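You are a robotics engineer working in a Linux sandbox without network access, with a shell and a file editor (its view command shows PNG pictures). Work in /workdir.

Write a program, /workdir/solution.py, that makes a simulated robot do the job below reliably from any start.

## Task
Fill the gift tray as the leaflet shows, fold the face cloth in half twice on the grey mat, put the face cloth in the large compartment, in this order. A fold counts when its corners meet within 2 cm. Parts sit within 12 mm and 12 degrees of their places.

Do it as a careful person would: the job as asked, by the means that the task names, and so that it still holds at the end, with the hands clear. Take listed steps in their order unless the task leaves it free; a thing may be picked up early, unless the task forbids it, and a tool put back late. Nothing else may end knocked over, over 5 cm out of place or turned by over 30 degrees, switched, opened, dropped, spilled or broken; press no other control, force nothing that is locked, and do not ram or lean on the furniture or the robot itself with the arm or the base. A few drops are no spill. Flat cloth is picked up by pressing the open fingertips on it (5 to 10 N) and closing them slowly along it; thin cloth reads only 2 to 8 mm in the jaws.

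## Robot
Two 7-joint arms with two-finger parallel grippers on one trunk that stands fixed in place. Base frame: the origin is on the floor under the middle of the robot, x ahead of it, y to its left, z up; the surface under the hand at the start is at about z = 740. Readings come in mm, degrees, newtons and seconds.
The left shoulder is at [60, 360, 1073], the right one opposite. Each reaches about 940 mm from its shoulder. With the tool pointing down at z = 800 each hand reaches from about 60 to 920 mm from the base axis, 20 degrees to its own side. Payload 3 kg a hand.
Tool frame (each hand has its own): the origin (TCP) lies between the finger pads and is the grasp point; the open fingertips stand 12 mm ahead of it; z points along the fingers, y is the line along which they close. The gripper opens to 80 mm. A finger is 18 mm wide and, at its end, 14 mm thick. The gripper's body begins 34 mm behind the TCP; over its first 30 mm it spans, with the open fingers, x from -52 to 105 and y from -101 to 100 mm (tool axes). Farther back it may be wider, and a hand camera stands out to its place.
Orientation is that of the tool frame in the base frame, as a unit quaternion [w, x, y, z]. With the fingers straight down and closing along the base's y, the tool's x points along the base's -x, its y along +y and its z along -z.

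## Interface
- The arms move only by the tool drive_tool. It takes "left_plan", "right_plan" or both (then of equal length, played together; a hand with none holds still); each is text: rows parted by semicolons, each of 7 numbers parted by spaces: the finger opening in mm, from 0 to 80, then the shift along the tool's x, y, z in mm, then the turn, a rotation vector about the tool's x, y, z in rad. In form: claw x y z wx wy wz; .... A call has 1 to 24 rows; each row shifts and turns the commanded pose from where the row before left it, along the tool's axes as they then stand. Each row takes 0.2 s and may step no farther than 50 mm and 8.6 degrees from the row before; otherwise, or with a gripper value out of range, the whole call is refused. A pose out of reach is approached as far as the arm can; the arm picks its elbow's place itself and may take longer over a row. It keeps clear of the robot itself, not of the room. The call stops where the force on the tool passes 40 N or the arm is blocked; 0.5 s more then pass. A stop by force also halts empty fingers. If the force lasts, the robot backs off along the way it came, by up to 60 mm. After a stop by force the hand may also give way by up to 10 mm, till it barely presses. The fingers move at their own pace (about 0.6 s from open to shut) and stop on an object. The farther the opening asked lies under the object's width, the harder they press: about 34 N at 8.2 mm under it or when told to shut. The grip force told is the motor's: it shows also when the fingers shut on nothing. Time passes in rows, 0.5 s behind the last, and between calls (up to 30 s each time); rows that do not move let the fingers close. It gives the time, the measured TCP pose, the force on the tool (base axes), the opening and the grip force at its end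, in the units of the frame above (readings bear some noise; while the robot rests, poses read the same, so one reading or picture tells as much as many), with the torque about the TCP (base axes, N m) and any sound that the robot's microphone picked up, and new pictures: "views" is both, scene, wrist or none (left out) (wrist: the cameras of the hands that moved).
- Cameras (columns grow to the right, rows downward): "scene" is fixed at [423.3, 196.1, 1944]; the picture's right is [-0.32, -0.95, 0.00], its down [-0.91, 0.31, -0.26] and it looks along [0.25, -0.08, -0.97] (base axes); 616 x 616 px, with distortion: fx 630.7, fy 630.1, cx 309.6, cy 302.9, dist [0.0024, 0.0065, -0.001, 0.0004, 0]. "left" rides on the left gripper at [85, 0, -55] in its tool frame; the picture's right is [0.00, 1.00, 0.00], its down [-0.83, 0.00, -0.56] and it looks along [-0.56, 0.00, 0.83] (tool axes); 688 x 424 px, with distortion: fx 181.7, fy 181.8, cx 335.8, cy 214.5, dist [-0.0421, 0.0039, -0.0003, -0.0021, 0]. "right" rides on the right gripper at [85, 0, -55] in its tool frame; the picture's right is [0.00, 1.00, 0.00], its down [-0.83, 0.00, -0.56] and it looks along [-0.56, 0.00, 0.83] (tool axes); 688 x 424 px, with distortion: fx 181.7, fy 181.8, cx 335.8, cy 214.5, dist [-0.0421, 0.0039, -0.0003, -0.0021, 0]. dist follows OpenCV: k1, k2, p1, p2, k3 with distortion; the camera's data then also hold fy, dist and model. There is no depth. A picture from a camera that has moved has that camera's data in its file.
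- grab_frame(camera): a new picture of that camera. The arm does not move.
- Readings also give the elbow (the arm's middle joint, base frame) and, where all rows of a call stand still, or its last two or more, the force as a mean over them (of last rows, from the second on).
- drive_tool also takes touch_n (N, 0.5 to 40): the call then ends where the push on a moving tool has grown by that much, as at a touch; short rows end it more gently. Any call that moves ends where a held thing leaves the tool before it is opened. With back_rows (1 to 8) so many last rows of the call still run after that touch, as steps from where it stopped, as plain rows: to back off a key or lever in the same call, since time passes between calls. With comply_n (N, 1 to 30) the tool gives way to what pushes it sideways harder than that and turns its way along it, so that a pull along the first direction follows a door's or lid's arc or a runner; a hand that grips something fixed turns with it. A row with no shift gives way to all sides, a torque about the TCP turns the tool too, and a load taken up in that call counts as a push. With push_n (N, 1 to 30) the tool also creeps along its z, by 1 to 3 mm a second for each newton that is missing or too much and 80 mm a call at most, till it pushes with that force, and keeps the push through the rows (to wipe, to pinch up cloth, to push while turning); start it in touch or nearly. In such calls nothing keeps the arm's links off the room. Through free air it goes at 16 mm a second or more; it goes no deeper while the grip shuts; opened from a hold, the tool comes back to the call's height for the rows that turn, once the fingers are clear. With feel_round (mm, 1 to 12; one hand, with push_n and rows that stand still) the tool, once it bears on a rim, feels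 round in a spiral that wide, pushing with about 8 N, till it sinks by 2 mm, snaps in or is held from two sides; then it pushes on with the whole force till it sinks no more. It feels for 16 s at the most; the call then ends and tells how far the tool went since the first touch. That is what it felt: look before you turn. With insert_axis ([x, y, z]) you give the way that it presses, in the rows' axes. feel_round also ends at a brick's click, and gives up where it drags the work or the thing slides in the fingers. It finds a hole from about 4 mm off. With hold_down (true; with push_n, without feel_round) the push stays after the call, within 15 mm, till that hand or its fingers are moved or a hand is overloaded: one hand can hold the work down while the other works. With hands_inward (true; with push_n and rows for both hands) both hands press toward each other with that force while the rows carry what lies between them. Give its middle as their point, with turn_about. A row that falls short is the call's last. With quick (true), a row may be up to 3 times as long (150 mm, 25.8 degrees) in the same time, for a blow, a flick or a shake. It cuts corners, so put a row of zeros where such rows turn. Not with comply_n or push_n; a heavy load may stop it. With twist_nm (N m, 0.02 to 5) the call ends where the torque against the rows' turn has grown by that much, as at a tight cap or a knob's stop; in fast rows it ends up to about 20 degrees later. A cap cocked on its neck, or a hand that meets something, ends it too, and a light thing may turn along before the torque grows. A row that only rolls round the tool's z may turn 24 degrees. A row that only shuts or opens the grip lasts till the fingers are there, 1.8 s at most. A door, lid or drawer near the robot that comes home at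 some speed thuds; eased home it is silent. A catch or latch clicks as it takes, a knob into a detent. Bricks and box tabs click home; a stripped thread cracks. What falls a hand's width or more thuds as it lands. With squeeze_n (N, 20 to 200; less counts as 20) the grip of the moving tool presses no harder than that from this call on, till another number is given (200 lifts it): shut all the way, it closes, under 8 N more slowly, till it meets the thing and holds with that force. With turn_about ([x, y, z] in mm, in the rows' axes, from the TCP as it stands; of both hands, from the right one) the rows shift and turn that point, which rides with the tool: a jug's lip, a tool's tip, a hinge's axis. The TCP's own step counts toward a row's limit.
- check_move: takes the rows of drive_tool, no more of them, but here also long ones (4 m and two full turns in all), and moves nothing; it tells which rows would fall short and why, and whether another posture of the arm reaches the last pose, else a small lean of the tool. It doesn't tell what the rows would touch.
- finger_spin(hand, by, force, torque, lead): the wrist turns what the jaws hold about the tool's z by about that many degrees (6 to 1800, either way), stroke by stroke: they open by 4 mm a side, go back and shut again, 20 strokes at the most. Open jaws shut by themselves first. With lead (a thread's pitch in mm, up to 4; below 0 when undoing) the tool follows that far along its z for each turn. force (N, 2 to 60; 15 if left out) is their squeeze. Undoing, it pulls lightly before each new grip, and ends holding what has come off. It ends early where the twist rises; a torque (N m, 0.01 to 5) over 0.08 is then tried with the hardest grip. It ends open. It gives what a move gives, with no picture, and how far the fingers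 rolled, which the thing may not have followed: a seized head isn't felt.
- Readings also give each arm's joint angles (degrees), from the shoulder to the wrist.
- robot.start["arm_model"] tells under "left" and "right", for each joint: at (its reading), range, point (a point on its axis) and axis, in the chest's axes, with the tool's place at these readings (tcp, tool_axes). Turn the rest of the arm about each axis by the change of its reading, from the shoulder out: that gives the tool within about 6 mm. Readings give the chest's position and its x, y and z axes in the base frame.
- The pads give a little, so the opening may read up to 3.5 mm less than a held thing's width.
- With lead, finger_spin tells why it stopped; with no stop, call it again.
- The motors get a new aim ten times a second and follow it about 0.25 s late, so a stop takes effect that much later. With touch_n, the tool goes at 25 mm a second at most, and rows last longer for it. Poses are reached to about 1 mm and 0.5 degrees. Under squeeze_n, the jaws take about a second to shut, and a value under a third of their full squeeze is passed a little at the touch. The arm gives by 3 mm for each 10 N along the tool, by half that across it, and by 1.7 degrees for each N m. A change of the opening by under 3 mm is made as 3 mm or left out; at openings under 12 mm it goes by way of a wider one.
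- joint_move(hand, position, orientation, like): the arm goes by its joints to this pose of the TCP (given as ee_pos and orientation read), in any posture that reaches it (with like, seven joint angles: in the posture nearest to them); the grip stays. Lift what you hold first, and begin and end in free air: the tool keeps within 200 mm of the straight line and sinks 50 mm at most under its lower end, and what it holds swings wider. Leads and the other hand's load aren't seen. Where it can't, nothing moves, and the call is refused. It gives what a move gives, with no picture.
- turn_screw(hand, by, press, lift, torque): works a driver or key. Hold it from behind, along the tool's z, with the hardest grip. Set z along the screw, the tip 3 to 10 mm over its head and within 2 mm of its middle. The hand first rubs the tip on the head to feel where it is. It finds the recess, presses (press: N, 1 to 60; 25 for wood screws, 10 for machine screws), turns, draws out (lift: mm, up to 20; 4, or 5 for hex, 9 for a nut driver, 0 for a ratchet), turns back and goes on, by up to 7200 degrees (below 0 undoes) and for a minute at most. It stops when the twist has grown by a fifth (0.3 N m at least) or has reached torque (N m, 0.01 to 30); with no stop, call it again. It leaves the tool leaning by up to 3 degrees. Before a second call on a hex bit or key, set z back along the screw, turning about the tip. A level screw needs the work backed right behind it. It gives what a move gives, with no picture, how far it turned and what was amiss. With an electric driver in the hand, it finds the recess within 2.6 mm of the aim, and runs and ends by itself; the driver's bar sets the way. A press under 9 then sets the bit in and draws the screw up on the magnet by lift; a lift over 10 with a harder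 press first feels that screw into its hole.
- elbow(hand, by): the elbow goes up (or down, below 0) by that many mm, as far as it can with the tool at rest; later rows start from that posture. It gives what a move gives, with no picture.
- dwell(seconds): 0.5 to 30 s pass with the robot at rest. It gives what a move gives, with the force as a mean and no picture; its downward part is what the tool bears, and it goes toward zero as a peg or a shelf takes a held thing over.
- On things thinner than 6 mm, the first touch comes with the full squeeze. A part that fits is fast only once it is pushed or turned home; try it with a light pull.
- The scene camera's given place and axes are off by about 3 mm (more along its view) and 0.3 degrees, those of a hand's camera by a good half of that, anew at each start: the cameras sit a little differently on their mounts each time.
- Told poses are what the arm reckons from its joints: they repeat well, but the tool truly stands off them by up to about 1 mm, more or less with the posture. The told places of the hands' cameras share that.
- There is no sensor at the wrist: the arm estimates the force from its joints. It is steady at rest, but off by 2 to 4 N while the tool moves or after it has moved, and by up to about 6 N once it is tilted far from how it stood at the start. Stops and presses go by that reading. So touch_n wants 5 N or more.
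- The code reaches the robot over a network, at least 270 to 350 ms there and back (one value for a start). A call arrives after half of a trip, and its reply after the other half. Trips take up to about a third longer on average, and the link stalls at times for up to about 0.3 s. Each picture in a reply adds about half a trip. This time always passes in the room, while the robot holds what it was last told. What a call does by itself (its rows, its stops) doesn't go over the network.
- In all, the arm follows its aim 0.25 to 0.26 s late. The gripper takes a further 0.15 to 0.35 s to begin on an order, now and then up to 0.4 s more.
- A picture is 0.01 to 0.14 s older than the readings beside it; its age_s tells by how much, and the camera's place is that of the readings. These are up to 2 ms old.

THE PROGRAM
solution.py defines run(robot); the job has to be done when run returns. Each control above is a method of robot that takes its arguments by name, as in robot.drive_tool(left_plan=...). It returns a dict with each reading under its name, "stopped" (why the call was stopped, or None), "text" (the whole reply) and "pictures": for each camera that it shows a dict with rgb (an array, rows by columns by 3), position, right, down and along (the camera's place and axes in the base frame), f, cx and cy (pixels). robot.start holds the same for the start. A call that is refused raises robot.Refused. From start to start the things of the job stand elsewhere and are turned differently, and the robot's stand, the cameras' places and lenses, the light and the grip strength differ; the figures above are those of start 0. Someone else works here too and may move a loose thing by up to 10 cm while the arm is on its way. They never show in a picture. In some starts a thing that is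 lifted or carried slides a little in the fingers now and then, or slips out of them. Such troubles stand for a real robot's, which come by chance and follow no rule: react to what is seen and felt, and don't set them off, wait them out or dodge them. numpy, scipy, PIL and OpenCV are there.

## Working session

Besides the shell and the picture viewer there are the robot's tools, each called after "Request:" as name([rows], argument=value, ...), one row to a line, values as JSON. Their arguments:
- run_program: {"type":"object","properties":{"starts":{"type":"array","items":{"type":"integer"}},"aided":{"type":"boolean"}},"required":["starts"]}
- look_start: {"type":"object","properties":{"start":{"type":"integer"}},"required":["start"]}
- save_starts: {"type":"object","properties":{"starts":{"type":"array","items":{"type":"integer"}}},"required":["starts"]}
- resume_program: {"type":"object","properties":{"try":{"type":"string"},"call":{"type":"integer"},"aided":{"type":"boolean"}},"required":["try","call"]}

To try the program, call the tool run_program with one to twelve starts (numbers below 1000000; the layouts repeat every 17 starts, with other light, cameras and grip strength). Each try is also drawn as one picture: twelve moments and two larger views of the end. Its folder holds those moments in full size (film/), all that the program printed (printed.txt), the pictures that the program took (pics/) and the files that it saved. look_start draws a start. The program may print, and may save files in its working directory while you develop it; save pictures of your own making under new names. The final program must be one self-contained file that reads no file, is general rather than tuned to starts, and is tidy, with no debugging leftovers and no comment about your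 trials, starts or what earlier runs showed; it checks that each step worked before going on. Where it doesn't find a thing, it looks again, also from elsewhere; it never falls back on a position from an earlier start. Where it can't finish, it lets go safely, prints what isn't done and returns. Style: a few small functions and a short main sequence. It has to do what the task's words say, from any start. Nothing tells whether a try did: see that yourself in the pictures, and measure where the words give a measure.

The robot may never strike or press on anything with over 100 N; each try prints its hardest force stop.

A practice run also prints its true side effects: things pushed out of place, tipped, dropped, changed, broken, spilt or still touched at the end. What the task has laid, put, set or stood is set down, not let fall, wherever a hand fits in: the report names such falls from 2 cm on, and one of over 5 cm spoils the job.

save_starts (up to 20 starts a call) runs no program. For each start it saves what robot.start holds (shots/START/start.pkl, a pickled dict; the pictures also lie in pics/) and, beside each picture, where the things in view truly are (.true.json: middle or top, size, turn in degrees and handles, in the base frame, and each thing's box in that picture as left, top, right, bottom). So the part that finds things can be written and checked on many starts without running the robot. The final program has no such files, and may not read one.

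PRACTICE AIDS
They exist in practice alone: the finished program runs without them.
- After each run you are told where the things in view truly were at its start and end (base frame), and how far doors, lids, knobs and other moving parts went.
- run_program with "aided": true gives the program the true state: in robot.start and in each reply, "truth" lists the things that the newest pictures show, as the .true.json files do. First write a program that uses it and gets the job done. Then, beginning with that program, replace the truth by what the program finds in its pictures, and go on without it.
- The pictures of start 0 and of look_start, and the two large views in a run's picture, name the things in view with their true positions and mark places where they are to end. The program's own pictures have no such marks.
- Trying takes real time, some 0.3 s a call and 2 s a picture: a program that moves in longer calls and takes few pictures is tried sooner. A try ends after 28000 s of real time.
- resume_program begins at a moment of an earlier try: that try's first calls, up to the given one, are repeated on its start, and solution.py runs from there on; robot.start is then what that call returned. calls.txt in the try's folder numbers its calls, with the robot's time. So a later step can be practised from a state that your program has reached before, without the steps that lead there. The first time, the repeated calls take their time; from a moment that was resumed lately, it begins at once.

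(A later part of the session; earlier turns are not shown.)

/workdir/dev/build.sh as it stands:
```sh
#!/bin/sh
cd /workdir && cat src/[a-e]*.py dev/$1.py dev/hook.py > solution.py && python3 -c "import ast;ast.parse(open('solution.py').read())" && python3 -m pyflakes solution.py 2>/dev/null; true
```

View /tmp/a.png

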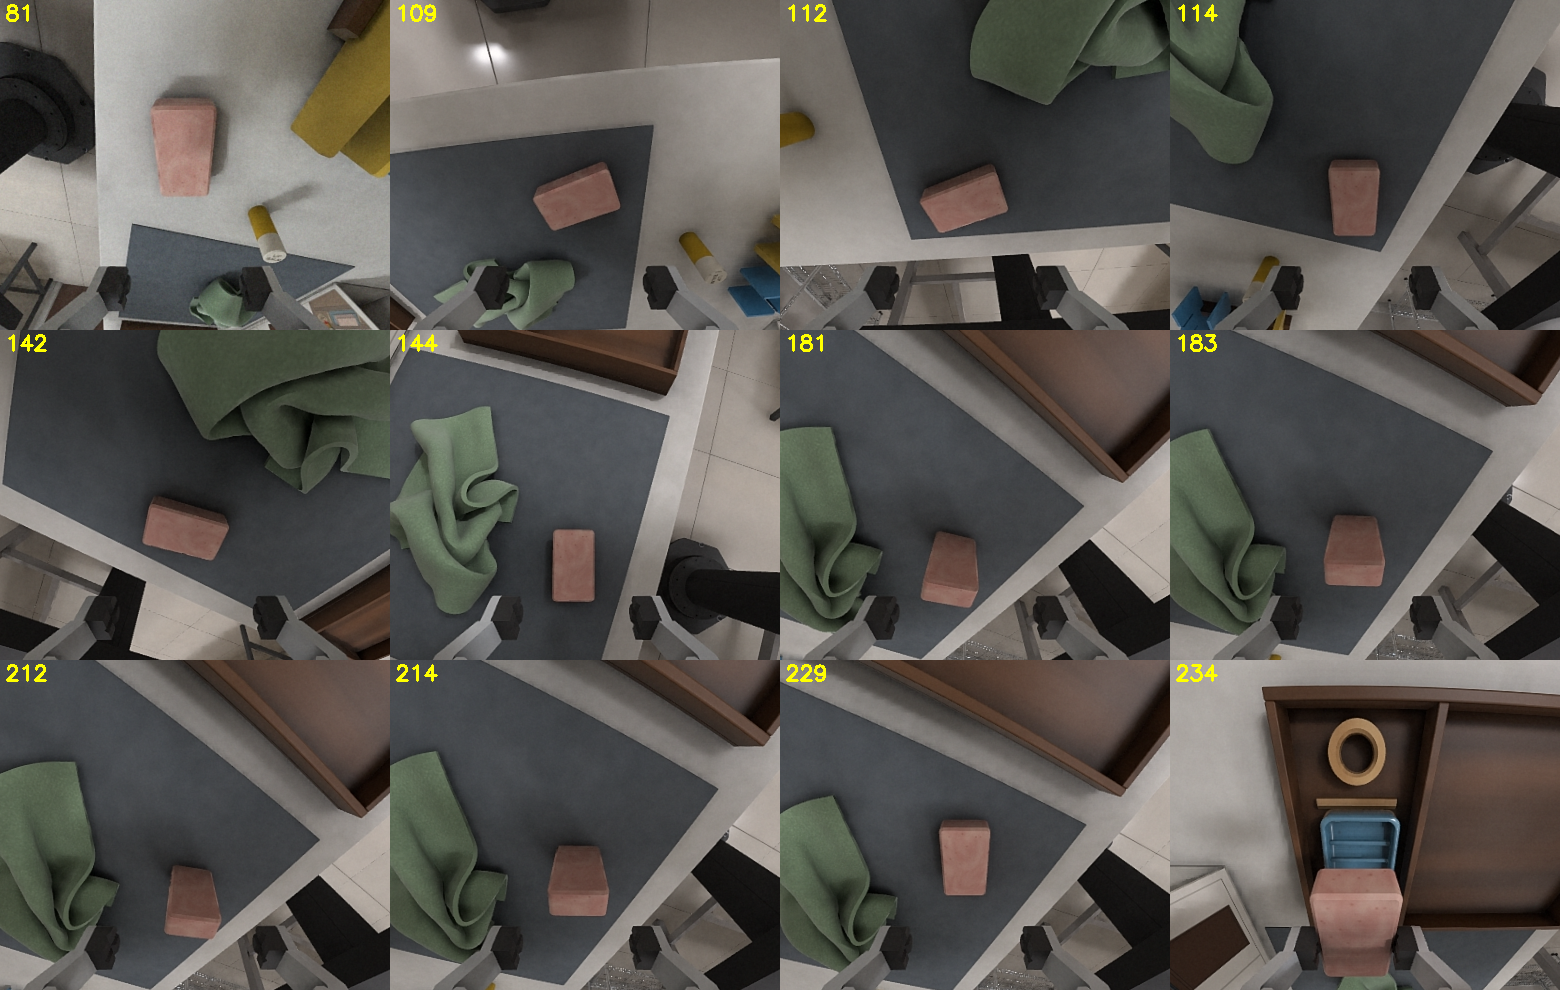

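```bash
cd /workdir; dev/build.sh m_all; tail -3 solution.py | cut -c1-100
```

```text
_wrap("top_shortfall", lambda r, *a: "%.1f" % r + _gaps("short%.0f" % r))
_wrap("exact_corner", lambda r, b, c, i, z: "%d %s" % (i, r[0]))
_wrap("misfit", lambda r, *a: "%.1f" % r)
```

Request:
run_program(starts=[107,109,110,111,114,115,116,117], aided=true)

```text
start 107: the program ran to its end; ended at 791 s after 344 calls; force stops 0; side effects: none; picture: runs/034_start107/film.png
truly, at the start (base frame, mm): soap dish middle [756.0, 278.0, 752.0], turned -27.0 degrees; gift soap middle [552.0, 339.0, 752.0], turned -72.0 degrees; lip balm stick middle [653.0, 291.0, 770.0], turned 4.0 degrees; face cloth middle [719.0, 53.0, 763.0], its own corners [[731.0, 113.0, 749.0], [664.0, 43.0, 745.0], [739.0, -88.0, 745.0], [775.0, 110.0, 745.0]], 32% lying open; grey mat top [705.0, 40.0, 742.0], turned -90.0 degrees; large compartment top [628.0, -275.0, 746.0], turned -90.0 degrees; gift tray middle [675.0, -275.0, 754.0], turned -90.0 degrees; side wall middle [627.0, 482.0, 768.0], turned -90.0 degrees; side wall middle [672.0, 482.0, 768.0], turned -90.0 degrees; long divider middle [717.0, 482.0, 768.0], turned -90.0 degrees; board holder middle [695.0, 482.0, 749.0], turned -90.0 degrees; long divider middle [762.0, 482.0, 768.0], turned -90.0 degrees
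truly, at the end (base frame, mm): soap dish middle [768.0, -255.0, 758.0], turned -90.0 degrees; gift soap middle [768.0, -256.0, 774.0], turned -89.0 degrees; lip balm stick middle [769.0, -340.0, 776.0], turned 3.0 degrees; face cloth middle [635.0, -282.0, 759.0], its own corners [[576.0, -215.0, 755.0], [573.0, -216.0, 749.0], [572.0, -225.0, 772.0], [577.0, -210.0, 763.0]], 27% lying open; grey mat top [705.0, 40.0, 742.0], turned -90.0 degrees; large compartment top [628.0, -275.0, 746.0], turned -90.0 degrees; side wall middle [627.0, 482.0, 768.0], turned -90.0 degrees; side wall middle [672.0, 482.0, 768.0], turned -90.0 degrees; long divider middle [717.0, 482.0, 768.0], turned -90.0 degrees; brown mailer left inner wall middle [630.0, -504.0, 741.0], turned to -0.0 degrees (shut 90.0, open 0.0); brown mailer left wall top middle [630.0, -535.0, 741.0], turned to -0.0 degrees (shut 90.0, open 0.0); board holder middle [695.0, 482.0, 749.0], turned -90.0 degrees; long divider middle [762.0, 482.0, 768.0], turned -90.0 degrees; brown mailer left outer wall middle [630.0, -567.0, 741.0], turned to -0.0 degrees (shut 90.0, open 0.0); brown mailer left front ear middle [550.0, -578.0, 741.0], turned to -0.0 degrees (shut 90.0, open 0.0); brown mailer left back ear middle [709.0, -578.0, 741.0], turned to 0.0 degrees (shut 90.0, open 0.0)
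truly, parts that move: brown mailer left inner wall turns from 90 (shut) to 0 (open) degrees: -0 at the start, -0 to -0 on the way, -0 at the end; brown mailer left wall top turns from 90 (shut) to 0 (open) degrees: -0 at the start, -0 to -0 on the way, -0 at the end; brown mailer left outer wall turns from 90 (shut) to 0 (open) degrees: -0 at the start, -0 to -0 on the way, -0 at the end; brown mailer left back ear turns from 90 (shut) to 0 (open) degrees: 0 at the start, 0 to 0 on the way, 0 at the end; brown mailer left lid wing turns from 90 (shut) to 0 (open) degrees: 0 at the start, 0 to 0 on the way, 0 at the end; brown mailer left front ear turns from 90 (shut) to 0 (open) degrees: -0 at the start, -0 to -0 on the way, -0 at the end; brown mailer front wall turns from 90 (shut) to 0 (open) degrees: 0 at the start, 0 to 0 on the way, 0 at the end; brown mailer back wall turns from 90 (shut) to 0 (open) degrees: -0 at the start, -0 to -0 on the way, -0 at the end
G fold 11 [[2,3],[-5,10]] (0.1s)
G fold 15 [[3,4],[4,11],[4,-4]] (0.1s)
G short18 15 [[3,4],[4,11],[4,-4]] (0.0s)
G short17 15 [[3,1],[4,6],[-1,-9]] (0.0s)
Done.
REAL 1286

start 109: the program ran to its end; ended at 659 s after 279 calls; force stops 0; side effects: none; picture: runs/034_start109/film.png
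truly, at the start (base frame, mm): soap dish middle [516.0, 263.0, 752.0], turned 1.0 degrees; gift soap middle [621.0, 237.0, 752.0], turned 162.0 degrees; lip balm stick middle [639.0, 296.0, 770.0], turned -176.0 degrees; face cloth middle [709.0, 44.0, 764.0], its own corners [[749.0, 108.0, 748.0], [661.0, 67.0, 745.0], [653.0, -75.0, 745.0], [804.0, 64.0, 747.0]], 32% lying open; grey mat top [655.0, -10.0, 742.0], turned -90.0 degrees; large compartment top [578.0, -325.0, 746.0], turned -90.0 degrees; gift tray middle [625.0, -325.0, 754.0], turned -90.0 degrees; gift tray leaflet middle [939.0, -94.0, 873.0], turned -92.0 degrees; side wall middle [577.0, 432.0, 768.0], turned -90.0 degrees; side wall middle [622.0, 432.0, 768.0], turned -90.0 degrees; brown mailer left inner wall middle [580.0, -554.0, 741.0], turned to -0.0 degrees (shut 90.0, open 0.0); long divider middle [667.0, 432.0, 768.0], turned -90.0 degrees; board holder middle [645.0, 432.0, 749.0], turned -90.0 degrees; brown mailer left wall top middle [580.0, -585.0, 741.0], turned to -0.0 degrees (shut 90.0, open 0.0); long divider middle [712.0, 432.0, 768.0], turned -90.0 degrees; brown mailer left outer wall middle [580.0, -617.0, 741.0], turned to -0.0 degrees (shut 90.0, open 0.0)
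truly, at the end (base frame, mm): soap dish middle [717.0, -306.0, 758.0], turned -91.0 degrees; gift soap middle [568.0, -125.0, 754.0], turned -141.0 degrees; lip balm stick middle [639.0, 296.0, 770.0], turned -176.0 degrees; face cloth middle [709.0, 44.0, 764.0], its own corners [[749.0, 108.0, 748.0], [661.0, 67.0, 745.0], [653.0, -75.0, 745.0], [804.0, 64.0, 747.0]], 32% lying open; grey mat top [655.0, -10.0, 742.0], turned -90.0 degrees; large compartment top [578.0, -325.0, 746.0], turned -90.0 degrees; gift tray middle [625.0, -325.0, 754.0], turned -90.0 degrees; side wall middle [622.0, 432.0, 768.0], turned -90.0 degrees; side wall middle [577.0, 432.0, 768.0], turned -90.0 degrees; long divider middle [667.0, 432.0, 768.0], turned -90.0 degrees; long divider middle [712.0, 432.0, 768.0], turned -90.0 degrees; board holder middle [645.0, 432.0, 749.0], turned -90.0 degrees; thumb nut middle [495.0, 595.0, 748.0], turned -90.0 degrees; slab mould base middle [645.0, 700.0, 784.0], turned -90.0 degrees; gift tray leaflet middle [939.0, -94.0, 873.0], turned -92.0 degrees; clamp bar middle [780.0, 700.0, 746.0], turned -90.0 degrees
truly, parts that move: brown mailer left inner wall turns from 90 (shut) to 0 (open) degrees: -0 at the start, -0 to -0 on the way, -0 at the end; brown mailer left wall top turns from 90 (shut) to 0 (open) degrees: -0 at the start, -0 to -0 on the way, -0 at the end; brown mailer left outer wall turns from 90 (shut) to 0 (open) degrees: -0 at the start, -0 to -0 on the way, -0 at the end; brown mailer left back ear turns from 90 (shut) to 0 (open) degrees: 0 at the start, 0 to 0 on the way, 0 at the end; brown mailer left lid wing turns from 90 (shut) to 0 (open) degrees: 0 at the start, 0 to 0 on the way, 0 at the end; brown mailer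 left front ear turns from 90 (shut) to 0 (open) degrees: -0 at the start, -0 to -0 on the way, -0 at the end; brown mailer back wall turns from 90 (shut) to 0 (open) degrees: -0 at the start, -0 to -0 on the way, -0 at the end; brown mailer front wall turns from 90 (shut) to 0 (open) degrees: 0 at the start, 0 to 0 on the way, 0 at the end
Stopped, because the gift soap is not in its place. Not done: put the gift soap in the tray; put the lip balm in the tray; fold an
REAL 768

start 110: the program ran to its end; ended at 821 s after 360 calls; force stops 0; side effects: none; picture: runs/034_start110/film.png
truly, at the start (base frame, mm): soap dish middle [529.0, 305.0, 752.0], turned -127.0 degrees; gift soap middle [840.0, 340.0, 752.0], turned 38.0 degrees; lip balm stick middle [705.0, 322.0, 770.0], turned 58.0 degrees; face cloth middle [657.0, 42.0, 763.0], its own corners [[676.0, 109.0, 745.0], [604.0, 56.0, 745.0], [653.0, -94.0, 745.0], [740.0, 98.0, 746.0]], 34% lying open; grey mat top [655.0, 40.0, 742.0], turned -90.0 degrees; large compartment top [578.0, -275.0, 746.0], turned -90.0 degrees; gift tray middle [625.0, -275.0, 754.0], turned -90.0 degrees; side wall middle [577.0, 482.0, 768.0], turned -90.0 degrees; side wall middle [622.0, 482.0, 768.0], turned -90.0 degrees; long divider middle [667.0, 482.0, 768.0], turned -90.0 degrees; board holder middle [645.0, 482.0, 749.0], turned -90.0 degrees; long divider middle [712.0, 482.0, 768.0], turned -90.0 degrees; gift tray leaflet middle [945.0, -40.0, 873.0], turned -90.0 degrees
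truly, at the end (base frame, mm): soap dish middle [719.0, -256.0, 758.0], turned -90.0 degrees; gift soap middle [719.0, -255.0, 774.0], turned -91.0 degrees; lip balm stick middle [718.0, -341.0, 776.0], turned 57.0 degrees; face cloth middle [583.0, -282.0, 759.0], its own corners [[519.0, -219.0, 749.0], [520.0, -217.0, 755.0], [520.0, -218.0, 761.0], [516.0, -228.0, 773.0]], 26% lying open; grey mat top [655.0, 40.0, 742.0], turned -90.0 degrees; large compartment top [578.0, -275.0, 746.0], turned -90.0 degrees; side wall middle [622.0, 482.0, 768.0], turned -90.0 degrees; side wall middle [577.0, 482.0, 768.0], turned -90.0 degrees; long divider middle [667.0, 482.0, 768.0], turned -90.0 degrees; long divider middle [712.0, 482.0, 768.0], turned -90.0 degrees; board holder middle [645.0, 482.0, 749.0], turned -90.0 degrees; brown mailer left inner wall middle [580.0, -504.0, 741.0], turned to -0.0 degrees (shut 90.0, open 0.0); brown mailer left wall top middle [580.0, -535.0, 741.0], turned to -0.0 degrees (shut 90.0, open 0.0); brown mailer left outer wall middle [580.0, -567.0, 741.0], turned to -0.0 degrees (shut 90.0, open 0.0); brown mailer left back ear middle [659.0, -578.0, 741.0], turned to 0.0 degrees (shut 90.0, open 0.0); brown mailer left front ear middle [500.0, -578.0, 741.0], turned to -0.0 degrees (shut 90.0, open 0.0)
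truly, parts that move: brown mailer left inner wall turns from 90 (shut) to 0 (open) degrees: -0 at the start, -0 to -0 on the way, -0 at the end; brown mailer left wall top turns from 90 (shut) to 0 (open) degrees: -0 at the start, -0 to -0 on the way, -0 at the end; brown mailer left outer wall turns from 90 (shut) to 0 (open) degrees: -0 at the start, -0 to -0 on the way, -0 at the end; brown mailer left back ear turns from 90 (shut) to 0 (open) degrees: 0 at the start, 0 to 0 on the way, 0 at the end; brown mailer left lid wing turns from 90 (shut) to 0 (open) degrees: 0 at the start, 0 to 0 on the way, 0 at the end; brown mailer left front ear turns from 90 (shut) to 0 (open) degrees: -0 at the start, -0 to -0 on the way, -0 at the end; brown mailer front wall turns from 90 (shut) to 0 (open) degrees: 0 at the start, 0 to 0 on the way, 0 at the end; brown mailer lid turns from 90 (shut) to 0 (open) degrees: -0 at the start, -0 to -0 on the way, -0 at the end
Looking again: the hand did not get to the gift soap
G fold 15 [[-1,4],[-2,15]] (0.1s)
G fold 8 [[0,5],[1,5],[0,-3]] (0.1s)
G short10 8 [[0,5],[1,5],[0,-3]] (0.0s)
G short12 11 [[1,2],[1,1],[-3,-9]] (0.0s)
Done.
REAL 1259

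start 111: the program ran to its end; ended at 650 s after 280 calls; force stops 0; side effects: none; picture: runs/034_start111/film.png
truly, at the start (base frame, mm): soap dish middle [642.0, 260.0, 752.0], turned -4.0 degrees; gift soap middle [519.0, 240.0, 752.0], turned -32.0 degrees; lip balm stick middle [733.0, 293.0, 770.0], turned -12.0 degrees; face cloth middle [731.0, -50.0, 764.0], its own corners [[748.0, 23.0, 747.0], [680.0, -42.0, 745.0], [737.0, -186.0, 745.0], [813.0, 3.0, 746.0]], 33% lying open; grey mat top [655.0, -10.0, 742.0], turned -90.0 degrees; large compartment top [578.0, -325.0, 746.0], turned -90.0 degrees; side wall middle [577.0, 432.0, 768.0], turned -90.0 degrees; side wall middle [622.0, 432.0, 768.0], turned -90.0 degrees; long divider middle [667.0, 432.0, 768.0], turned -90.0 degrees; gift tray middle [625.0, -325.0, 754.0], turned -90.0 degrees; board holder middle [645.0, 432.0, 749.0], turned -90.0 degrees; long divider middle [712.0, 432.0, 768.0], turned -90.0 degrees; gift tray leaflet middle [940.0, -81.0, 873.0], turned -89.0 degrees
truly, at the end (base frame, mm): soap dish middle [719.0, -304.0, 758.0], turned -90.0 degrees; gift soap middle [627.0, 118.0, 754.0], turned -29.0 degrees; lip balm stick middle [733.0, 293.0, 770.0], turned -12.0 degrees; face cloth middle [731.0, -50.0, 764.0], its own corners [[748.0, 23.0, 747.0], [680.0, -42.0, 745.0], [737.0, -186.0, 745.0], [813.0, 3.0, 746.0]], 33% lying open; grey mat top [655.0, -10.0, 742.0], turned -90.0 degrees; large compartment top [578.0, -325.0, 746.0], turned -90.0 degrees; side wall middle [622.0, 432.0, 768.0], turned -90.0 degrees; side wall middle [577.0, 432.0, 768.0], turned -90.0 degrees; long divider middle [667.0, 432.0, 768.0], turned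 -90.0 degrees; long divider middle [712.0, 432.0, 768.0], turned -90.0 degrees; board holder middle [645.0, 432.0, 749.0], turned -90.0 degrees; thumb nut middle [495.0, 595.0, 748.0], turned -90.0 degrees; slab mould base middle [645.0, 700.0, 784.0], turned -90.0 degrees; gift tray leaflet middle [940.0, -81.0, 873.0], turned -89.0 degrees; clamp bar middle [780.0, 700.0, 746.0], turned -90.0 degrees; clamp bar middle [828.0, 700.0, 746.0], turned -90.0 degrees
truly, parts that move: brown mailer left inner wall turns from 90 (shut) to 0 (open) degrees: -0 at the start, -0 to -0 on the way, -0 at the end; brown mailer left wall top turns from 90 (shut) to 0 (open) degrees: -0 at the start, -0 to -0 on the way, -0 at the end; brown mailer left back ear turns from 90 (shut) to 0 (open) degrees: 0 at the start, 0 to 0 on the way, 0 at the end; brown mailer left lid wing turns from 90 (shut) to 0 (open) degrees: 0 at the start, 0 to 0 on the way, 0 at the end; brown mailer left outer wall turns from 90 (shut) to 0 (open) degrees: -0 at the start, -0 to -0 on the way, -0 at the end; brown mailer left front ear turns from 90 (shut) to 0 (open) degrees: -0 at the start, -0 to -0 on the way, -0 at the end; brown mailer back wall turns from 90 (shut) to 0 (open) degrees: -0 at the start, -0 to -0 on the way, -0 at the end
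Stopped, because the gift soap is not in its place. Not done: put the gift soap in the tray; put the lip balm in the tray; fold an
REAL 760

start 114: the program ran to its end; ended at 750 s after 331 calls; force stops 0; side effects: none; picture: runs/034_start114/film.png
truly, at the start (base frame, mm): soap dish middle [659.0, 259.0, 752.0], turned 106.0 degrees; gift soap middle [486.0, 356.0, 752.0], turned -130.0 degrees; lip balm stick middle [572.0, 267.0, 770.0], turned -71.0 degrees; face cloth middle [694.0, -43.0, 762.0], its own corners [[699.0, 24.0, 748.0], [638.0, -45.0, 745.0], [725.0, -183.0, 745.0], [754.0, 28.0, 746.0]], 35% lying open; grey mat top [655.0, -10.0, 742.0], turned -90.0 degrees; large compartment top [578.0, -325.0, 746.0], turned -90.0 degrees; thumb nut middle [495.0, 595.0, 748.0], turned -90.0 degrees; short divider middle [555.0, 880.0, 768.0], turned 0.0 degrees; short divider middle [555.0, 920.0, 768.0], turned 0.0 degrees; slab mould base middle [645.0, 700.0, 784.0], turned -90.0 degrees; gift tray middle [625.0, -325.0, 754.0], turned -90.0 degrees; board holder middle [555.0, 940.0, 749.0], turned 0.0 degrees; side wall middle [577.0, 432.0, 768.0], turned -90.0 degrees; clamp bar middle [780.0, 700.0, 746.0], turned -90.0 degrees; side wall middle [622.0, 432.0, 768.0], turned -90.0 degrees; long divider middle [667.0, 432.0, 768.0], turned -90.0 degrees
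truly, at the end (base frame, mm): soap dish middle [721.0, -306.0, 758.0], turned 90.0 degrees; gift soap middle [719.0, -303.0, 774.0], turned -89.0 degrees; lip balm stick middle [719.0, -392.0, 776.0], turned -70.0 degrees; face cloth middle [579.0, -335.0, 759.0], its own corners [[510.0, -277.0, 749.0], [516.0, -274.0, 754.0], [514.0, -269.0, 760.0], [511.0, -282.0, 772.0]], 27% lying open; grey mat top [655.0, -10.0, 742.0], turned -90.0 degrees; large compartment top [578.0, -325.0, 746.0], turned -90.0 degrees; side wall middle [622.0, 432.0, 768.0], turned -90.0 degrees; side wall middle [577.0, 432.0, 768.0], turned -90.0 degrees; long divider middle [667.0, 432.0, 768.0], turned -90.0 degrees; long divider middle [712.0, 432.0, 768.0], turned -90.0 degrees; board holder middle [645.0, 432.0, 749.0], turned -90.0 degrees; brown mailer left inner wall middle [580.0, -554.0, 741.0], turned to -0.0 degrees (shut 90.0, open 0.0); brown mailer left wall top middle [580.0, -585.0, 741.0], turned to -0.0 degrees (shut 90.0, open 0.0); gift tray middle [625.0, -325.0, 754.0], turned -90.0 degrees; brown mailer left outer wall middle [580.0, -617.0, 741.0], turned to -0.0 degrees (shut 90.0, open 0.0); thumb nut middle [495.0, 595.0, 748.0], turned -90.0 degrees
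truly, parts that move: brown mailer left inner wall turns from 90 (shut) to 0 (open) degrees: -0 at the start, -0 to -0 on the way, -0 at the end; brown mailer left wall top turns from 90 (shut) to 0 (open) degrees: -0 at the start, -0 to -0 on the way, -0 at the end; brown mailer left back ear turns from 90 (shut) to 0 (open) degrees: 0 at the start, 0 to 0 on the way, 0 at the end; brown mailer left lid wing turns from 90 (shut) to 0 (open) degrees: 0 at the start, 0 to 0 on the way, 0 at the end; brown mailer left outer wall turns from 90 (shut) to 0 (open) degrees: -0 at the start, -0 to -0 on the way, -0 at the end; brown mailer left front ear turns from 90 (shut) to 0 (open) degrees: -0 at the start, -0 to -0 on the way, -0 at the end; brown mailer lid turns from 90 (shut) to 0 (open) degrees: -0 at the start, -0 to -0 on the way, -0 at the end; brown mailer back wall turns from 90 (shut) to 0 (open) degrees: -0 at the start, -0 to -0 on the way, -0 at the end
G fold 10 [[3,6],[2,10]] (0.1s)
G fold 13 [[4,5],[3,13],[1,1]] (0.1s)
G short14 13 [[4,5],[3,13],[1,1]] (0.0s)
G short15 13 [[6,3],[4,8],[1,-5]] (0.0s)
Done.
REAL 1157

start 115: the program ran to its end; ended at 956 s after 417 calls; force stops 0; side effects: none; picture: runs/034_start115/film.png
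truly, at the start (base frame, mm): soap dish middle [631.0, 288.0, 752.0], turned -62.0 degrees; gift soap middle [486.0, 344.0, 752.0], turned -122.0 degrees; lip balm stick middle [753.0, 263.0, 770.0], turned -114.0 degrees; face cloth middle [648.0, 11.0, 764.0], its own corners [[644.0, 82.0, 747.0], [595.0, -4.0, 745.0], [683.0, -117.0, 745.0], [712.0, 82.0, 747.0]], 31% lying open; large compartment top [578.0, -275.0, 746.0], turned -90.0 degrees; gift tray middle [625.0, -275.0, 754.0], turned -90.0 degrees; brown mailer left inner wall middle [580.0, -504.0, 741.0], turned to -0.0 degrees (shut 90.0, open 0.0); brown mailer left wall top middle [580.0, -535.0, 741.0], turned to -0.0 degrees (shut 90.0, open 0.0); side wall middle [577.0, 482.0, 768.0], turned -90.0 degrees; brown mailer left outer wall middle [580.0, -567.0, 741.0], turned to -0.0 degrees (shut 90.0, open 0.0); side wall middle [622.0, 482.0, 768.0], turned -90.0 degrees; brown mailer left back ear middle [659.0, -578.0, 741.0], turned to 0.0 degrees (shut 90.0, open 0.0); brown mailer left front ear middle [500.0, -578.0, 741.0], turned to -0.0 degrees (shut 90.0, open 0.0); long divider middle [667.0, 482.0, 768.0], turned -90.0 degrees; board holder middle [645.0, 482.0, 749.0], turned -90.0 degrees; gift tray leaflet middle [947.0, -49.0, 873.0], turned -90.0 degrees
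truly, at the end (base frame, mm): soap dish middle [714.0, -258.0, 758.0], turned -92.0 degrees; gift soap middle [714.0, -257.0, 774.0], turned -91.0 degrees; lip balm stick middle [710.0, -343.0, 776.0], turned -114.0 degrees; face cloth middle [575.0, -279.0, 759.0], its own corners [[520.0, -212.0, 754.0], [516.0, -213.0, 749.0], [507.0, -216.0, 771.0], [523.0, -201.0, 766.0]], 28% lying open; grey mat top [655.0, 40.0, 742.0], turned -90.0 degrees; large compartment top [572.0, -274.0, 746.0], turned -91.0 degrees; side wall middle [622.0, 482.0, 768.0], turned -90.0 degrees; side wall middle [577.0, 482.0, 768.0], turned -90.0 degrees; long divider middle [667.0, 482.0, 768.0], turned -90.0 degrees; long divider middle [712.0, 482.0, 768.0], turned -90.0 degrees; board holder middle [645.0, 482.0, 749.0], turned -90.0 degrees; brown mailer left inner wall middle [580.0, -504.0, 741.0], turned to -0.0 degrees (shut 90.0, open 0.0); brown mailer left wall top middle [580.0, -535.0, 741.0], turned to -0.0 degrees (shut 90.0, open 0.0); brown mailer left outer wall middle [580.0, -567.0, 741.0], turned to -0.0 degrees (shut 90.0, open 0.0); brown mailer left back ear middle [659.0, -578.0, 741.0], turned to 0.0 degrees (shut 90.0, open 0.0); brown mailer left front ear middle [500.0, -578.0, 741.0], turned to -0.0 degrees (shut 90.0, open 0.0)
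truly, parts that move: brown mailer left inner wall turns from 90 (shut) to 0 (open) degrees: -0 at the start, -0 to -0 on the way, -0 at the end; brown mailer left wall top turns from 90 (shut) to 0 (open) degrees: -0 at the start, -0 to -0 on the way, -0 at the end; brown mailer left outer wall turns from 90 (shut) to 0 (open) degrees: -0 at the start, -0 to -0 on the way, -0 at the end; brown mailer left back ear turns from 90 (shut) to 0 (open) degrees: 0 at the start, 0 to 0 on the way, 0 at the end; brown mailer left front ear turns from 90 (shut) to 0 (open) degrees: -0 at the start, -0 to -0 on the way, -0 at the end; brown mailer left lid wing turns from 90 (shut) to 0 (open) degrees: 0 at the start, 0 to 0 on the way, 0 at the end; brown mailer back wall turns from 90 (shut) to 0 (open) degrees: -0 at the start, -0 to -0 on the way, -0 at the end; brown mailer front wall turns from 90 (shut) to 0 (open) degrees: 0 at the start, 0 to 0 on the way, 0 at the end
Looking again: the soap dish is not in the fingers
G fold 7 [[1,-2],[7,1]] (0.1s)
G fold 19 [[2,0],[6,10],[-6,-5]] (0.0s)
G short18 19 [[2,0],[6,10],[-6,-5]] (0.0s)
G short19 22 [[3,-2],[5,5],[-10,-12]] (0.0s)
G slide 21 [[4,1],[7,12],[-9,-3]] by [-0. 12.] (0.0s)
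G short17 21 [[4,1],[7,12],[-9,-3]] (0.0s)
Done.
REAL 1585

start 116: the program ran to its end; ended at 825 s after 361 calls; force stops 0; side effects: none; picture: runs/034_start116/film.png
truly, at the start (base frame, mm): soap dish middle [763.0, 302.0, 752.0], turned -177.0 degrees; gift soap middle [527.0, 364.0, 752.0], turned 163.0 degrees; lip balm stick middle [610.0, 268.0, 770.0], turned 166.0 degrees; face cloth middle [690.0, 43.0, 764.0], its own corners [[711.0, 112.0, 750.0], [642.0, 53.0, 745.0], [693.0, -93.0, 745.0], [765.0, 100.0, 746.0]], 32% lying open; grey mat top [705.0, 40.0, 742.0], turned -90.0 degrees; large compartment top [628.0, -275.0, 746.0], turned -90.0 degrees; thumb nut middle [545.0, 645.0, 748.0], turned -90.0 degrees; gift tray middle [675.0, -275.0, 754.0], turned -90.0 degrees; side wall middle [627.0, 482.0, 768.0], turned -90.0 degrees; short divider middle [605.0, 930.0, 768.0], turned 0.0 degrees; slab mould base middle [695.0, 750.0, 784.0], turned -90.0 degrees
truly, at the end (base frame, mm): soap dish middle [770.0, -254.0, 758.0], turned 90.0 degrees; gift soap middle [770.0, -253.0, 774.0], turned 90.0 degrees; lip balm stick middle [769.0, -342.0, 776.0], turned 166.0 degrees; face cloth middle [634.0, -286.0, 759.0], its own corners [[567.0, -224.0, 749.0], [574.0, -221.0, 754.0], [571.0, -221.0, 760.0], [565.0, -232.0, 773.0]], 25% lying open; grey mat top [705.0, 40.0, 742.0], turned -90.0 degrees; large compartment top [628.0, -275.0, 746.0], turned -90.0 degrees; side wall middle [627.0, 482.0, 768.0], turned -90.0 degrees; side wall middle [672.0, 482.0, 768.0], turned -90.0 degrees; long divider middle [717.0, 482.0, 768.0], turned -90.0 degrees; brown mailer left inner wall middle [630.0, -504.0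, 741.0], turned to -0.0 degrees (shut 90.0, open 0.0); brown mailer left wall top middle [630.0, -535.0, 741.0], turned to -0.0 degrees (shut 90.0, open 0.0); board holder middle [695.0, 482.0, 749.0], turned -90.0 degrees; long divider middle [762.0, 482.0, 768.0], turned -90.0 degrees; brown mailer left outer wall middle [630.0, -567.0, 741.0], turned to -0.0 degrees (shut 90.0, open 0.0); brown mailer left front ear middle [550.0, -578.0, 741.0], turned to -0.0 degrees (shut 90.0, open 0.0); brown mailer left back ear middle [709.0, -578.0, 741.0], turned to 0.0 degrees (shut 90.0, open 0.0)
truly, parts that move: brown mailer left inner wall turns from 90 (shut) to 0 (open) degrees: -0 at the start, -0 to -0 on the way, -0 at the end; brown mailer left wall top turns from 90 (shut) to 0 (open) degrees: -0 at the start, -0 to -0 on the way, -0 at the end; brown mailer left outer wall turns from 90 (shut) to 0 (open) degrees: -0 at the start, -0 to -0 on the way, -0 at the end; brown mailer left back ear turns from 90 (shut) to 0 (open) degrees: 0 at the start, 0 to 0 on the way, 0 at the end; brown mailer left lid wing turns from 90 (shut) to 0 (open) degrees: 0 at the start, 0 to 0 on the way, 0 at the end; brown mailer left front ear turns from 90 (shut) to 0 (open) degrees: -0 at the start, -0 to -0 on the way, -0 at the end; brown mailer front wall turns from 90 (shut) to 0 (open) degrees: 0 at the start, 0 to 0 on the way, 0 at the end; brown mailer back wall turns from 90 (shut) to 0 (open) degrees: -0 at the start, -0 to -0 on the way, -0 at the end
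Looking again: the hand did not get to the gift soap
G fold 10 [[4,4],[2,10]] (0.1s)
G fold 12 [[6,6],[4,5],[0,-5]] (0.1s)
G short12 12 [[6,6],[4,5],[0,-5]] (0.0s)
G short13 14 [[7,3],[4,3],[-2,-8]] (0.0s)
Done.
REAL 1252

start 117: the program ran to its end; ended at 1044 s after 462 calls; force stops 0; side effects: none; picture: runs/034_start117/film.png
truly, at the start (base frame, mm): soap dish middle [679.0, 305.0, 752.0], turned -142.0 degrees; gift soap middle [551.0, 291.0, 752.0], turned -106.0 degrees; lip balm stick middle [935.0, 211.0, 770.0], turned 36.0 degrees; face cloth middle [687.0, 95.0, 764.0], its own corners [[714.0, 154.0, 746.0], [633.0, 110.0, 745.0], [655.0, -39.0, 745.0], [758.0, 121.0, 745.0]], 31% lying open; grey mat top [655.0, 40.0, 742.0], turned -90.0 degrees; large compartment top [578.0, -275.0, 746.0], turned -90.0 degrees; gift tray middle [625.0, -275.0, 754.0], turned -90.0 degrees; side wall middle [577.0, 482.0, 768.0], turned -90.0 degrees; side wall middle [622.0, 482.0, 768.0], turned -90.0 degrees; long divider middle [667.0, 482.0, 768.0], turned -90.0 degrees; board holder middle [645.0, 482.0, 749.0], turned -90.0 degrees; long divider middle [712.0, 482.0, 768.0], turned -90.0 degrees; brown mailer left inner wall middle [580.0, -504.0, 741.0], turned to -0.0 degrees (shut 90.0, open 0.0); brown mailer left wall top middle [580.0, -535.0, 741.0], turned to -0.0 degrees (shut 90.0, open 0.0)
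truly, at the end (base frame, mm): soap dish middle [718.0, -256.0, 758.0], turned -90.0 degrees; gift soap middle [720.0, -254.0, 774.0], turned -90.0 degrees; lip balm stick middle [720.0, -341.0, 776.0], turned 36.0 degrees; face cloth middle [581.0, -283.0, 759.0], its own corners [[521.0, -219.0, 749.0], [519.0, -227.0, 771.0], [518.0, -213.0, 764.0], [521.0, -217.0, 755.0]], 26% lying open; grey mat top [655.0, 40.0, 742.0], turned -90.0 degrees; large compartment top [578.0, -275.0, 746.0], turned -90.0 degrees; side wall middle [622.0, 482.0, 768.0], turned -90.0 degrees; side wall middle [577.0, 482.0, 768.0], turned -90.0 degrees; long divider middle [667.0, 482.0, 768.0], turned -90.0 degrees; long divider middle [712.0, 482.0, 768.0], turned -90.0 degrees; board holder middle [645.0, 482.0, 749.0], turned -90.0 degrees; brown mailer left inner wall middle [580.0, -504.0, 741.0], turned to -0.0 degrees (shut 90.0, open 0.0); brown mailer left wall top middle [580.0, -535.0, 741.0], turned to -0.0 degrees (shut 90.0, open 0.0); brown mailer left outer wall middle [580.0, -567.0, 741.0], turned to -0.0 degrees (shut 90.0, open 0.0); brown mailer left back ear middle [659.0, -578.0, 741.0], turned to 0.0 degrees (shut 90.0, open 0.0); brown mailer left front ear middle [500.0, -578.0, 741.0], turned to -0.0 degrees (shut 90.0, open 0.0)
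truly, parts that move: brown mailer left inner wall turns from 90 (shut) to 0 (open) degrees: -0 at the start, -0 to -0 on the way, -0 at the end; brown mailer left wall top turns from 90 (shut) to 0 (open) degrees: -0 at the start, -0 to -0 on the way, -0 at the end; brown mailer left outer wall turns from 90 (shut) to 0 (open) degrees: -0 at the start, -0 to -0 on the way, -0 at the end; brown mailer left back ear turns from 90 (shut) to 0 (open) degrees: 0 at the start, 0 to 0 on the way, 0 at the end; brown mailer left lid wing turns from 90 (shut) to 0 (open) degrees: 0 at the start, 0 to 0 on the way, 0 at the end; brown mailer left front ear turns from 90 (shut) to 0 (open) degrees: -0 at the start, -0 to -0 on the way, -0 at the end; brown mailer back wall turns from 90 (shut) to 0 (open) degrees: -0 at the start, -0 to -0 on the way, -0 at the end; brown mailer front wall turns from 90 (shut) to 0 (open) degrees: 0 at the start, 0 to 0 on the way, 0 at the end
Looking again: the hand did not get to the lip balm
Looking again: the face cloth is not in the fingers
G fold 21 [[0,3],[-18,12]] (0.1s)
G slide 12 [[0,3],[-9,8]] by [10.  0.] (0.0s)
G fold 12 [[-2,4],[-3,9],[1,-3]] (0.0s)
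G short15 12 [[-2,4],[-3,9],[1,-3]] (0.0s)
G short16 14 [[0,2],[-3,6],[-2,-8]] (0.0s)
Done.
REAL 1794
```

```bash
cd /workdir; grep -E "^  >" runs/034_start109/log.txt | cut -c1-170 | sed -n 14,42p; echo; grep -E "^  >" runs/034_start111/log.txt | cut -c1-170 | sed -n 20,38p
```

```text
  > ring_shift [ 3. -3.  0.] ERR [ 2.5 -3.4  0. ] (0.0s)
  > hang 0.0 (0.0s)
  > set_down 0.0 (0.0s)
  > locate gift tray [ 627.  -328.7  754. ] yaw -0 tilt 0 ERR [ 2.  -3.7  0. ] -0.0 (0.3s)
  > ring_shift [-2.8  0.   0. ] ERR [-0.7 -3.7  0. ] (0.0s)
  > ring_shift [-2.5  6.8  0. ] ERR [-0.5  3.1  0. ] (0.0s)
  > locate gift soap [619.6 236.1 752. ] yaw -18 tilt 0 ERR [-1.4 -0.9  0. ] 0.1 (0.1s)
  > locate gift soap [619.4 236.  752. ] yaw -18 tilt 0 ERR [-1.6 -1.   0. ] 0.5 (0.2s)
  > locate lip balm [637.2 295.6 770. ] yaw 48 tilt 0 ERR [-1.8 -0.4  0. ] 43.7 (2.0s)
  > choose_grip [646.1 227.5 758. ] [-32.5 -16.9  10.8] op 64.0 clear 11 end [ 587.9 -106.4  760. ] [ 27.5 -17.7  -9.2] (0.5s)
  > route [[646.0, 228.0, 798.0], [607.0, 165.0, 798.0], [588.0, -106.0, 798.0]] (0.3s)
  > set_down 0.4 (0.0s)
  > locate gift soap [ 563.6 -124.5  761.1] yaw 37 tilt 0 ERR [-1.4 -0.5  7.1] 0.3 (0.1s)
  > locate lip balm [642.2 292.8 770. ] yaw -6 tilt 0 ERR [ 3.2 -3.2  0. ] -10.1 (0.7s)
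  > choose_grip [ 563.6 -124.5  767.1] [37.3  0.   0. ] op 64.0 clear 33 end [ 567.3 -125.3  760.1] [37.3 -0.3 -0.2] (0.7s)
  > route [[564.0, -125.0, 786.0], [565.0, -125.0, 786.0], [567.0, -125.0, 786.0]] (0.0s)
  > set_down 7.7 (0.0s)
  > locate gift soap [ 567.7 -125.4  759.7] yaw 40 tilt 2 ERR [-0.3 -0.4  5.7] 2.5 (0.3s)
  > locate lip balm [642.2 292.8 770. ] yaw -6 tilt 0 ERR [ 3.2 -3.2  0. ] -10.1 (0.6s)
  > choose_grip [ 567.7 -125.4  765.7] [39.5  0.   0. ] op 64.0 clear 32 end [ 567.4 -125.2  760.1] [39.5 -1.2 -1. ] (0.5s)
  > route [[568.0, -125.0, 785.0], [568.0, -125.0, 785.0], [567.0, -125.0, 785.0]] (0.0s)
  > set_down 7.5 (0.0s)
  > locate gift soap [ 566.6 -126.4  759.9] yaw 39 tilt 3 ERR [-0.4 -0.4  5.9] 1.0 (0.3s)
  > locate lip balm [642.2 292.8 770. ] yaw -6 tilt 0 ERR [ 3.2 -3.2  0. ] -10.1 (0.5s)
  > choose_grip [ 566.6 -126.4  765.9] [39.  0.  0.] op 64.0 clear 32 end [ 567.4 -125.1  760.3] [39.  -1.8 -1.5] (0.5s)
  > route [[567.0, -126.0, 785.0], [567.0, -126.0, 785.0], [567.0, -125.0, 785.0]] (0.0s)
  > set_down 6.8 (0.0s)
  > locate gift soap [ 567.  -124.9  758.9] yaw 38 tilt 3 ERR [-1.  -0.9  4.9] 0.1 (0.1s)
  > locate lip balm [642.2 292.8 770. ] yaw -6 tilt 0 ERR [ 3.2 -3.2  0. ] -10.1 (0.6s)

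  > locate gift soap [517.6 239.  752. ] yaw -32 tilt 0 ERR [-1.4 -1.   0. ] 0.1 (0.1s)
  > locate gift soap [518.8 240.  752. ] yaw -32 tilt 0 ERR [-0.2 -0.   0. ] -0.1 (0.2s)
  > locate lip balm [736.  294.2 770. ] yaw -15 tilt 0 ERR [3.  1.2 0. ] -3.2 (0.9s)
  > choose_grip [518.8 240.  758. ] [-32.1   0.   -0. ] op 64.0 clear 9 end [627.4 118.2 760. ] [-32.1   0.   -0. ] (0.5s)
  > route [[519.0, 240.0, 777.0], [573.0, 179.0, 777.0], [627.0, 118.0, 777.0]] (0.0s)
  > set_down 0.6 (0.0s)
  > locate gift soap [628.  118.4 758.7] yaw -32 tilt 2 ERR [-0.   0.4  4.7] 0.4 (0.2s)
  > locate lip balm [729.5 285.1 776. ] yaw 58 tilt 1 ERR [-3.5 -7.9  6. ] -20.3 (3.6s)
  > choose_grip [628.  118.4 764.7] [148.3  -0.    0. ] op 64.0 clear 22 end [627.4 118.2 760.6] [148.3  -0.7   0.5] (0.4s)
  > route [[628.0, 118.0, 784.0], [628.0, 118.0, 784.0], [627.0, 118.0, 784.0]] (0.0s)
  > set_down 4.0 (0.0s)
  > locate gift soap [627.8 118.7 758.7] yaw -32 tilt 4 ERR [-0.2 -0.3  4.7] 0.5 (0.1s)
  > locate lip balm [735.2 292.1 770. ] yaw -3 tilt 0 ERR [ 2.2 -0.9  0. ] 9.5 (1.1s)
  > choose_grip [627.8 118.7 764.7] [148.5  -0.    0. ] op 64.0 clear 22 end [627.4 118.2 761.2] [148.5  -0.8   0.5] (0.4s)
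  > route [[628.0, 119.0, 784.0], [628.0, 118.0, 784.0], [627.0, 118.0, 784.0]] (0.0s)
  > set_down 4.1 (0.0s)
  > locate gift soap [626.4 118.7 758.8] yaw -31 tilt 6 ERR [ 0.4 -0.3  4.8] -0.1 (0.1s)
  > locate lip balm [735.2 292.1 770. ] yaw -3 tilt 0 ERR [ 2.2 -0.9  0. ] 9.5 (1.2s)
  > choose_grip [626.4 118.7 764.8] [149.  -0.   0.] op 64.0 clear 22 end [627.4 118.2 761.8] [149.   -0.5   0.3] (0.4s)
```

```bash
cd /workdir; grep -n -B4 -A1 "gift tray (" runs/034_start115/log.txt | cut -c1-250 | head -50; cat dev/vm.py
```

```text
1:soap dish ([631, 288, 752], -62, 0) gift soap ([486, 344, 752], -122, 0) lip balm ([753, 263, 770], -114, 0) gift tray ([625, -275, 754], -90, 0) cloth [[644,82,747],[595,-4,745],[683,-117,745],[712,82,747]] 0.31 803.0
2- #1 t2 r2 l[ 609.9  470.4 1019.7] a[0 0 0] F[ 0 -1 -1] w80.0 j-10,1   
--
261- #204 t450 r533 r[ 718.9 -341.4  859.4] a[90  0  0] F[-1 -1  1] w20.3 j28,-23   lip balm ([719, -340, 850], -114, 1)
262- #205 t452 r536 r[ 718.5 -339.7  810.6] a[90  0  0] F[-2 -2 -1] w20.3 j25,-25   lip balm ([718, -338, 801], -114, 1)
263- #206 t454 r539 r[ 719.  -340.7  799.1] a[90  0  0] F[-3 -1  2] w20.3 j24,-26  stopped in row 7 (right hand): touch  lip balm ([719, -340, 790], -114, 1)
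264-  > set_down 13.4 (0.0s)
265: #207 t467 r567 r[ 710.4 -343.8  785.4] a[90  0  0] F[ 2 -9 11] w20.3 j23,-27   soap dish ([714, -258, 758], -92, 0) gift soap ([714, -258, 774], -91, 0) lip balm ([710, -343, 776], -114, 1) gift tray ([619, -275, 754], -91, 0)
266- #208 t470 r570 r[ 710.5 -343.7  785.5] a[90  0  0] F[-1 -2  1] w30.2 j23,-27   gift soap ([714, -257, 774], -91, 0) lip balm ([710, -343, 776], -114, 0)
import sys; sys.path.insert(0,'dev')
from util import *
import glob
for f in sorted(glob.glob('src/[a-e]*.py')): exec(open(f).read())
_W={}
def view(run,name):
    hand=name.split('_')[1]
    if (run,hand) not in _W:
        f=[x for x in sorted(glob.glob(f'runs/{run}/pics/*_{hand}.png')) if not x.endswith(f'000_{hand}.png')][0]
        band = cv2.blur(loadpic(f)["rgb"], (5, 5))[100:CLEAR_ROWS].reshape(-1, 3)
        _W[run,hand]=np.mean(band[band.min(1) >= np.percentile(band.min(1), 70)], axis=0)
    return View(loadpic(f'runs/{run}/pics/{name}'),_W[run,hand])
def shown(v,colour):
    im=(np.clip(v.rgb*.9,0,1)*255).astype(np.uint8)
    cv2.drawContours(im,cv2.findContours(v.mask(colour),cv2.RETR_LIST,cv2.CHAIN_APPROX_NONE)[0],-1,(0,255,0),1); return im
if __name__=='__main__':
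    vs=[view(sys.argv[1],n) for n in sys.argv[3:]]
    montage([shown(v,sys.argv[2])[40:250,210:470] for v in vs],3,'/tmp/a.png',1.8)
```

```bash
cd /workdir; cat > dev/pm.py <<'EOF'
import glob
def picmap(run):
    calls=[l.split() for l in open(f'runs/{run}/calls.txt')]
    g=[int(c[0]) for c in calls if c[3]=='grab_frame']
    p=sorted(f.split('/')[-1] for f in glob.glob(f'runs/{run}/pics/*.png') if not f.split('/')[-1].startswith('000'))
    return dict(zip(g,p))
EOF
grep -n -E "look|locate gift soap" runs/034_start109/log.txt | grep -B2 "locate gift soap" | cut -c1-110 | sed -n 8,20p;  grep -n -E "look|locate gift soap" runs/034_start111/log.txt | grep -B2 "locate gift soap" | cut -c1-110 | sed -n 8,16p; cat dev/util.py
```

```text
118: #92 look right 
121: #95 look right 
122:  > locate gift soap [ 563.6 -124.5  761.1] yaw 37 tilt 0 ERR [-1.4 -0.5  7.1] 0.3 (0.1s)
--
137: #106 look right 
140: #109 look right 
141:  > locate gift soap [ 567.7 -125.4  759.7] yaw 40 tilt 2 ERR [-0.3 -0.4  5.7] 2.5 (0.3s)
--
157: #121 look right 
160: #124 look right 
161:  > locate gift soap [ 566.6 -126.4  759.9] yaw 39 tilt 3 ERR [-0.4 -0.4  5.9] 1.0 (0.3s)
--
177: #136 look right 
118: #92 look right 
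121: #95 look right 
122:  > locate gift soap [628.  118.4 758.7] yaw -32 tilt 2 ERR [-0.   0.4  4.7] 0.4 (0.2s)
--
137: #106 look right 
140: #109 look right 
141:  > locate gift soap [627.8 118.7 758.7] yaw -32 tilt 4 ERR [-0.2 -0.3  4.7] 0.5 (0.1s)
--
156: #120 look right 
import pickle, glob, sys, json
import numpy as np, cv2
from PIL import Image
def load(f): return pickle.load(open(f,'rb'))
def montage(ims, cols, out, scale=1.0):
    ims=[np.asarray(i)[..., :3] if np.asarray(i).ndim==3 else np.dstack([np.asarray(i)]*3) for i in ims]
    h=max(i.shape[0] for i in ims); w=max(i.shape[1] for i in ims)
    rows=(len(ims)+cols-1)//cols
    M=np.zeros((rows*h,cols*w,3),np.uint8)
    for k,i in enumerate(ims): M[k//cols*h:k//cols*h+i.shape[0], k%cols*w:k%cols*w+i.shape[1]]=i
    if scale!=1: M=cv2.resize(M,None,fx=scale,fy=scale,interpolation=cv2.INTER_AREA if scale<1 else cv2.INTER_CUBIC)
    Image.fromarray(M).save(out)
def loadpic(f):
    f=f[:-4] if f.endswith('.png') else f
    p=json.load(open(f+'.json')); p={k:(np.array(v) if isinstance(v,list) else v) for k,v in p.items()}
    p['rgb']=np.array(Image.open(f+'.png').convert('RGB')); return p
def project(pic, pts):
    d=np.asarray(pts,float)-pic['position']
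    z=d@pic['along']; zz=np.maximum(z,1e-3)
    x=d@pic['right']/zz; y=d@pic['down']/zz
    k1,k2,p1,p2,k3=pic['dist']; r=x*x+y*y
    g=1+r*(k1+r*(k2+r*k3))
    u=pic['f']*(x*g+2*p1*x*y+p2*(r+2*x*x))+pic['cx']; v=pic['fy']*(y*g+p1*(r+2*y*y)+2*p2*x*y)+pic['cy']
    bad=(z<1)|(r>12)
    return np.stack([np.where(bad,-1e4,u),np.where(bad,-1e4,v)],-1)
def top(pic, c, half, z, mm=1.0, grid=50):
    n=int(2*half/mm)
    xs=c[0]+half-mm*np.arange(n); ys=c[1]+half-mm*np.arange(n)
    X,Y=np.meshgrid(xs,ys,indexing='ij')
    uv=project(pic,np.stack([X,Y,np.full_like(X,z)],-1)).astype(np.float32)
    im=cv2.remap(pic['rgb'],uv[...,0],uv[...,1],cv2.INTER_CUBIC)
    if grid:
        for x in np.arange(np.ceil((c[0]-half)/grid)*grid,c[0]+half,grid):
            for y in np.arange(np.ceil((c[1]-half)/grid)*grid,c[1]+half,grid):
                cv2.drawMarker(im,(int(round((c[1]+half-y)/mm)),int(round((c[0]+half-x)/mm))),(255,255,0),cv2.MARKER_CROSS,4,1)
    return im
```

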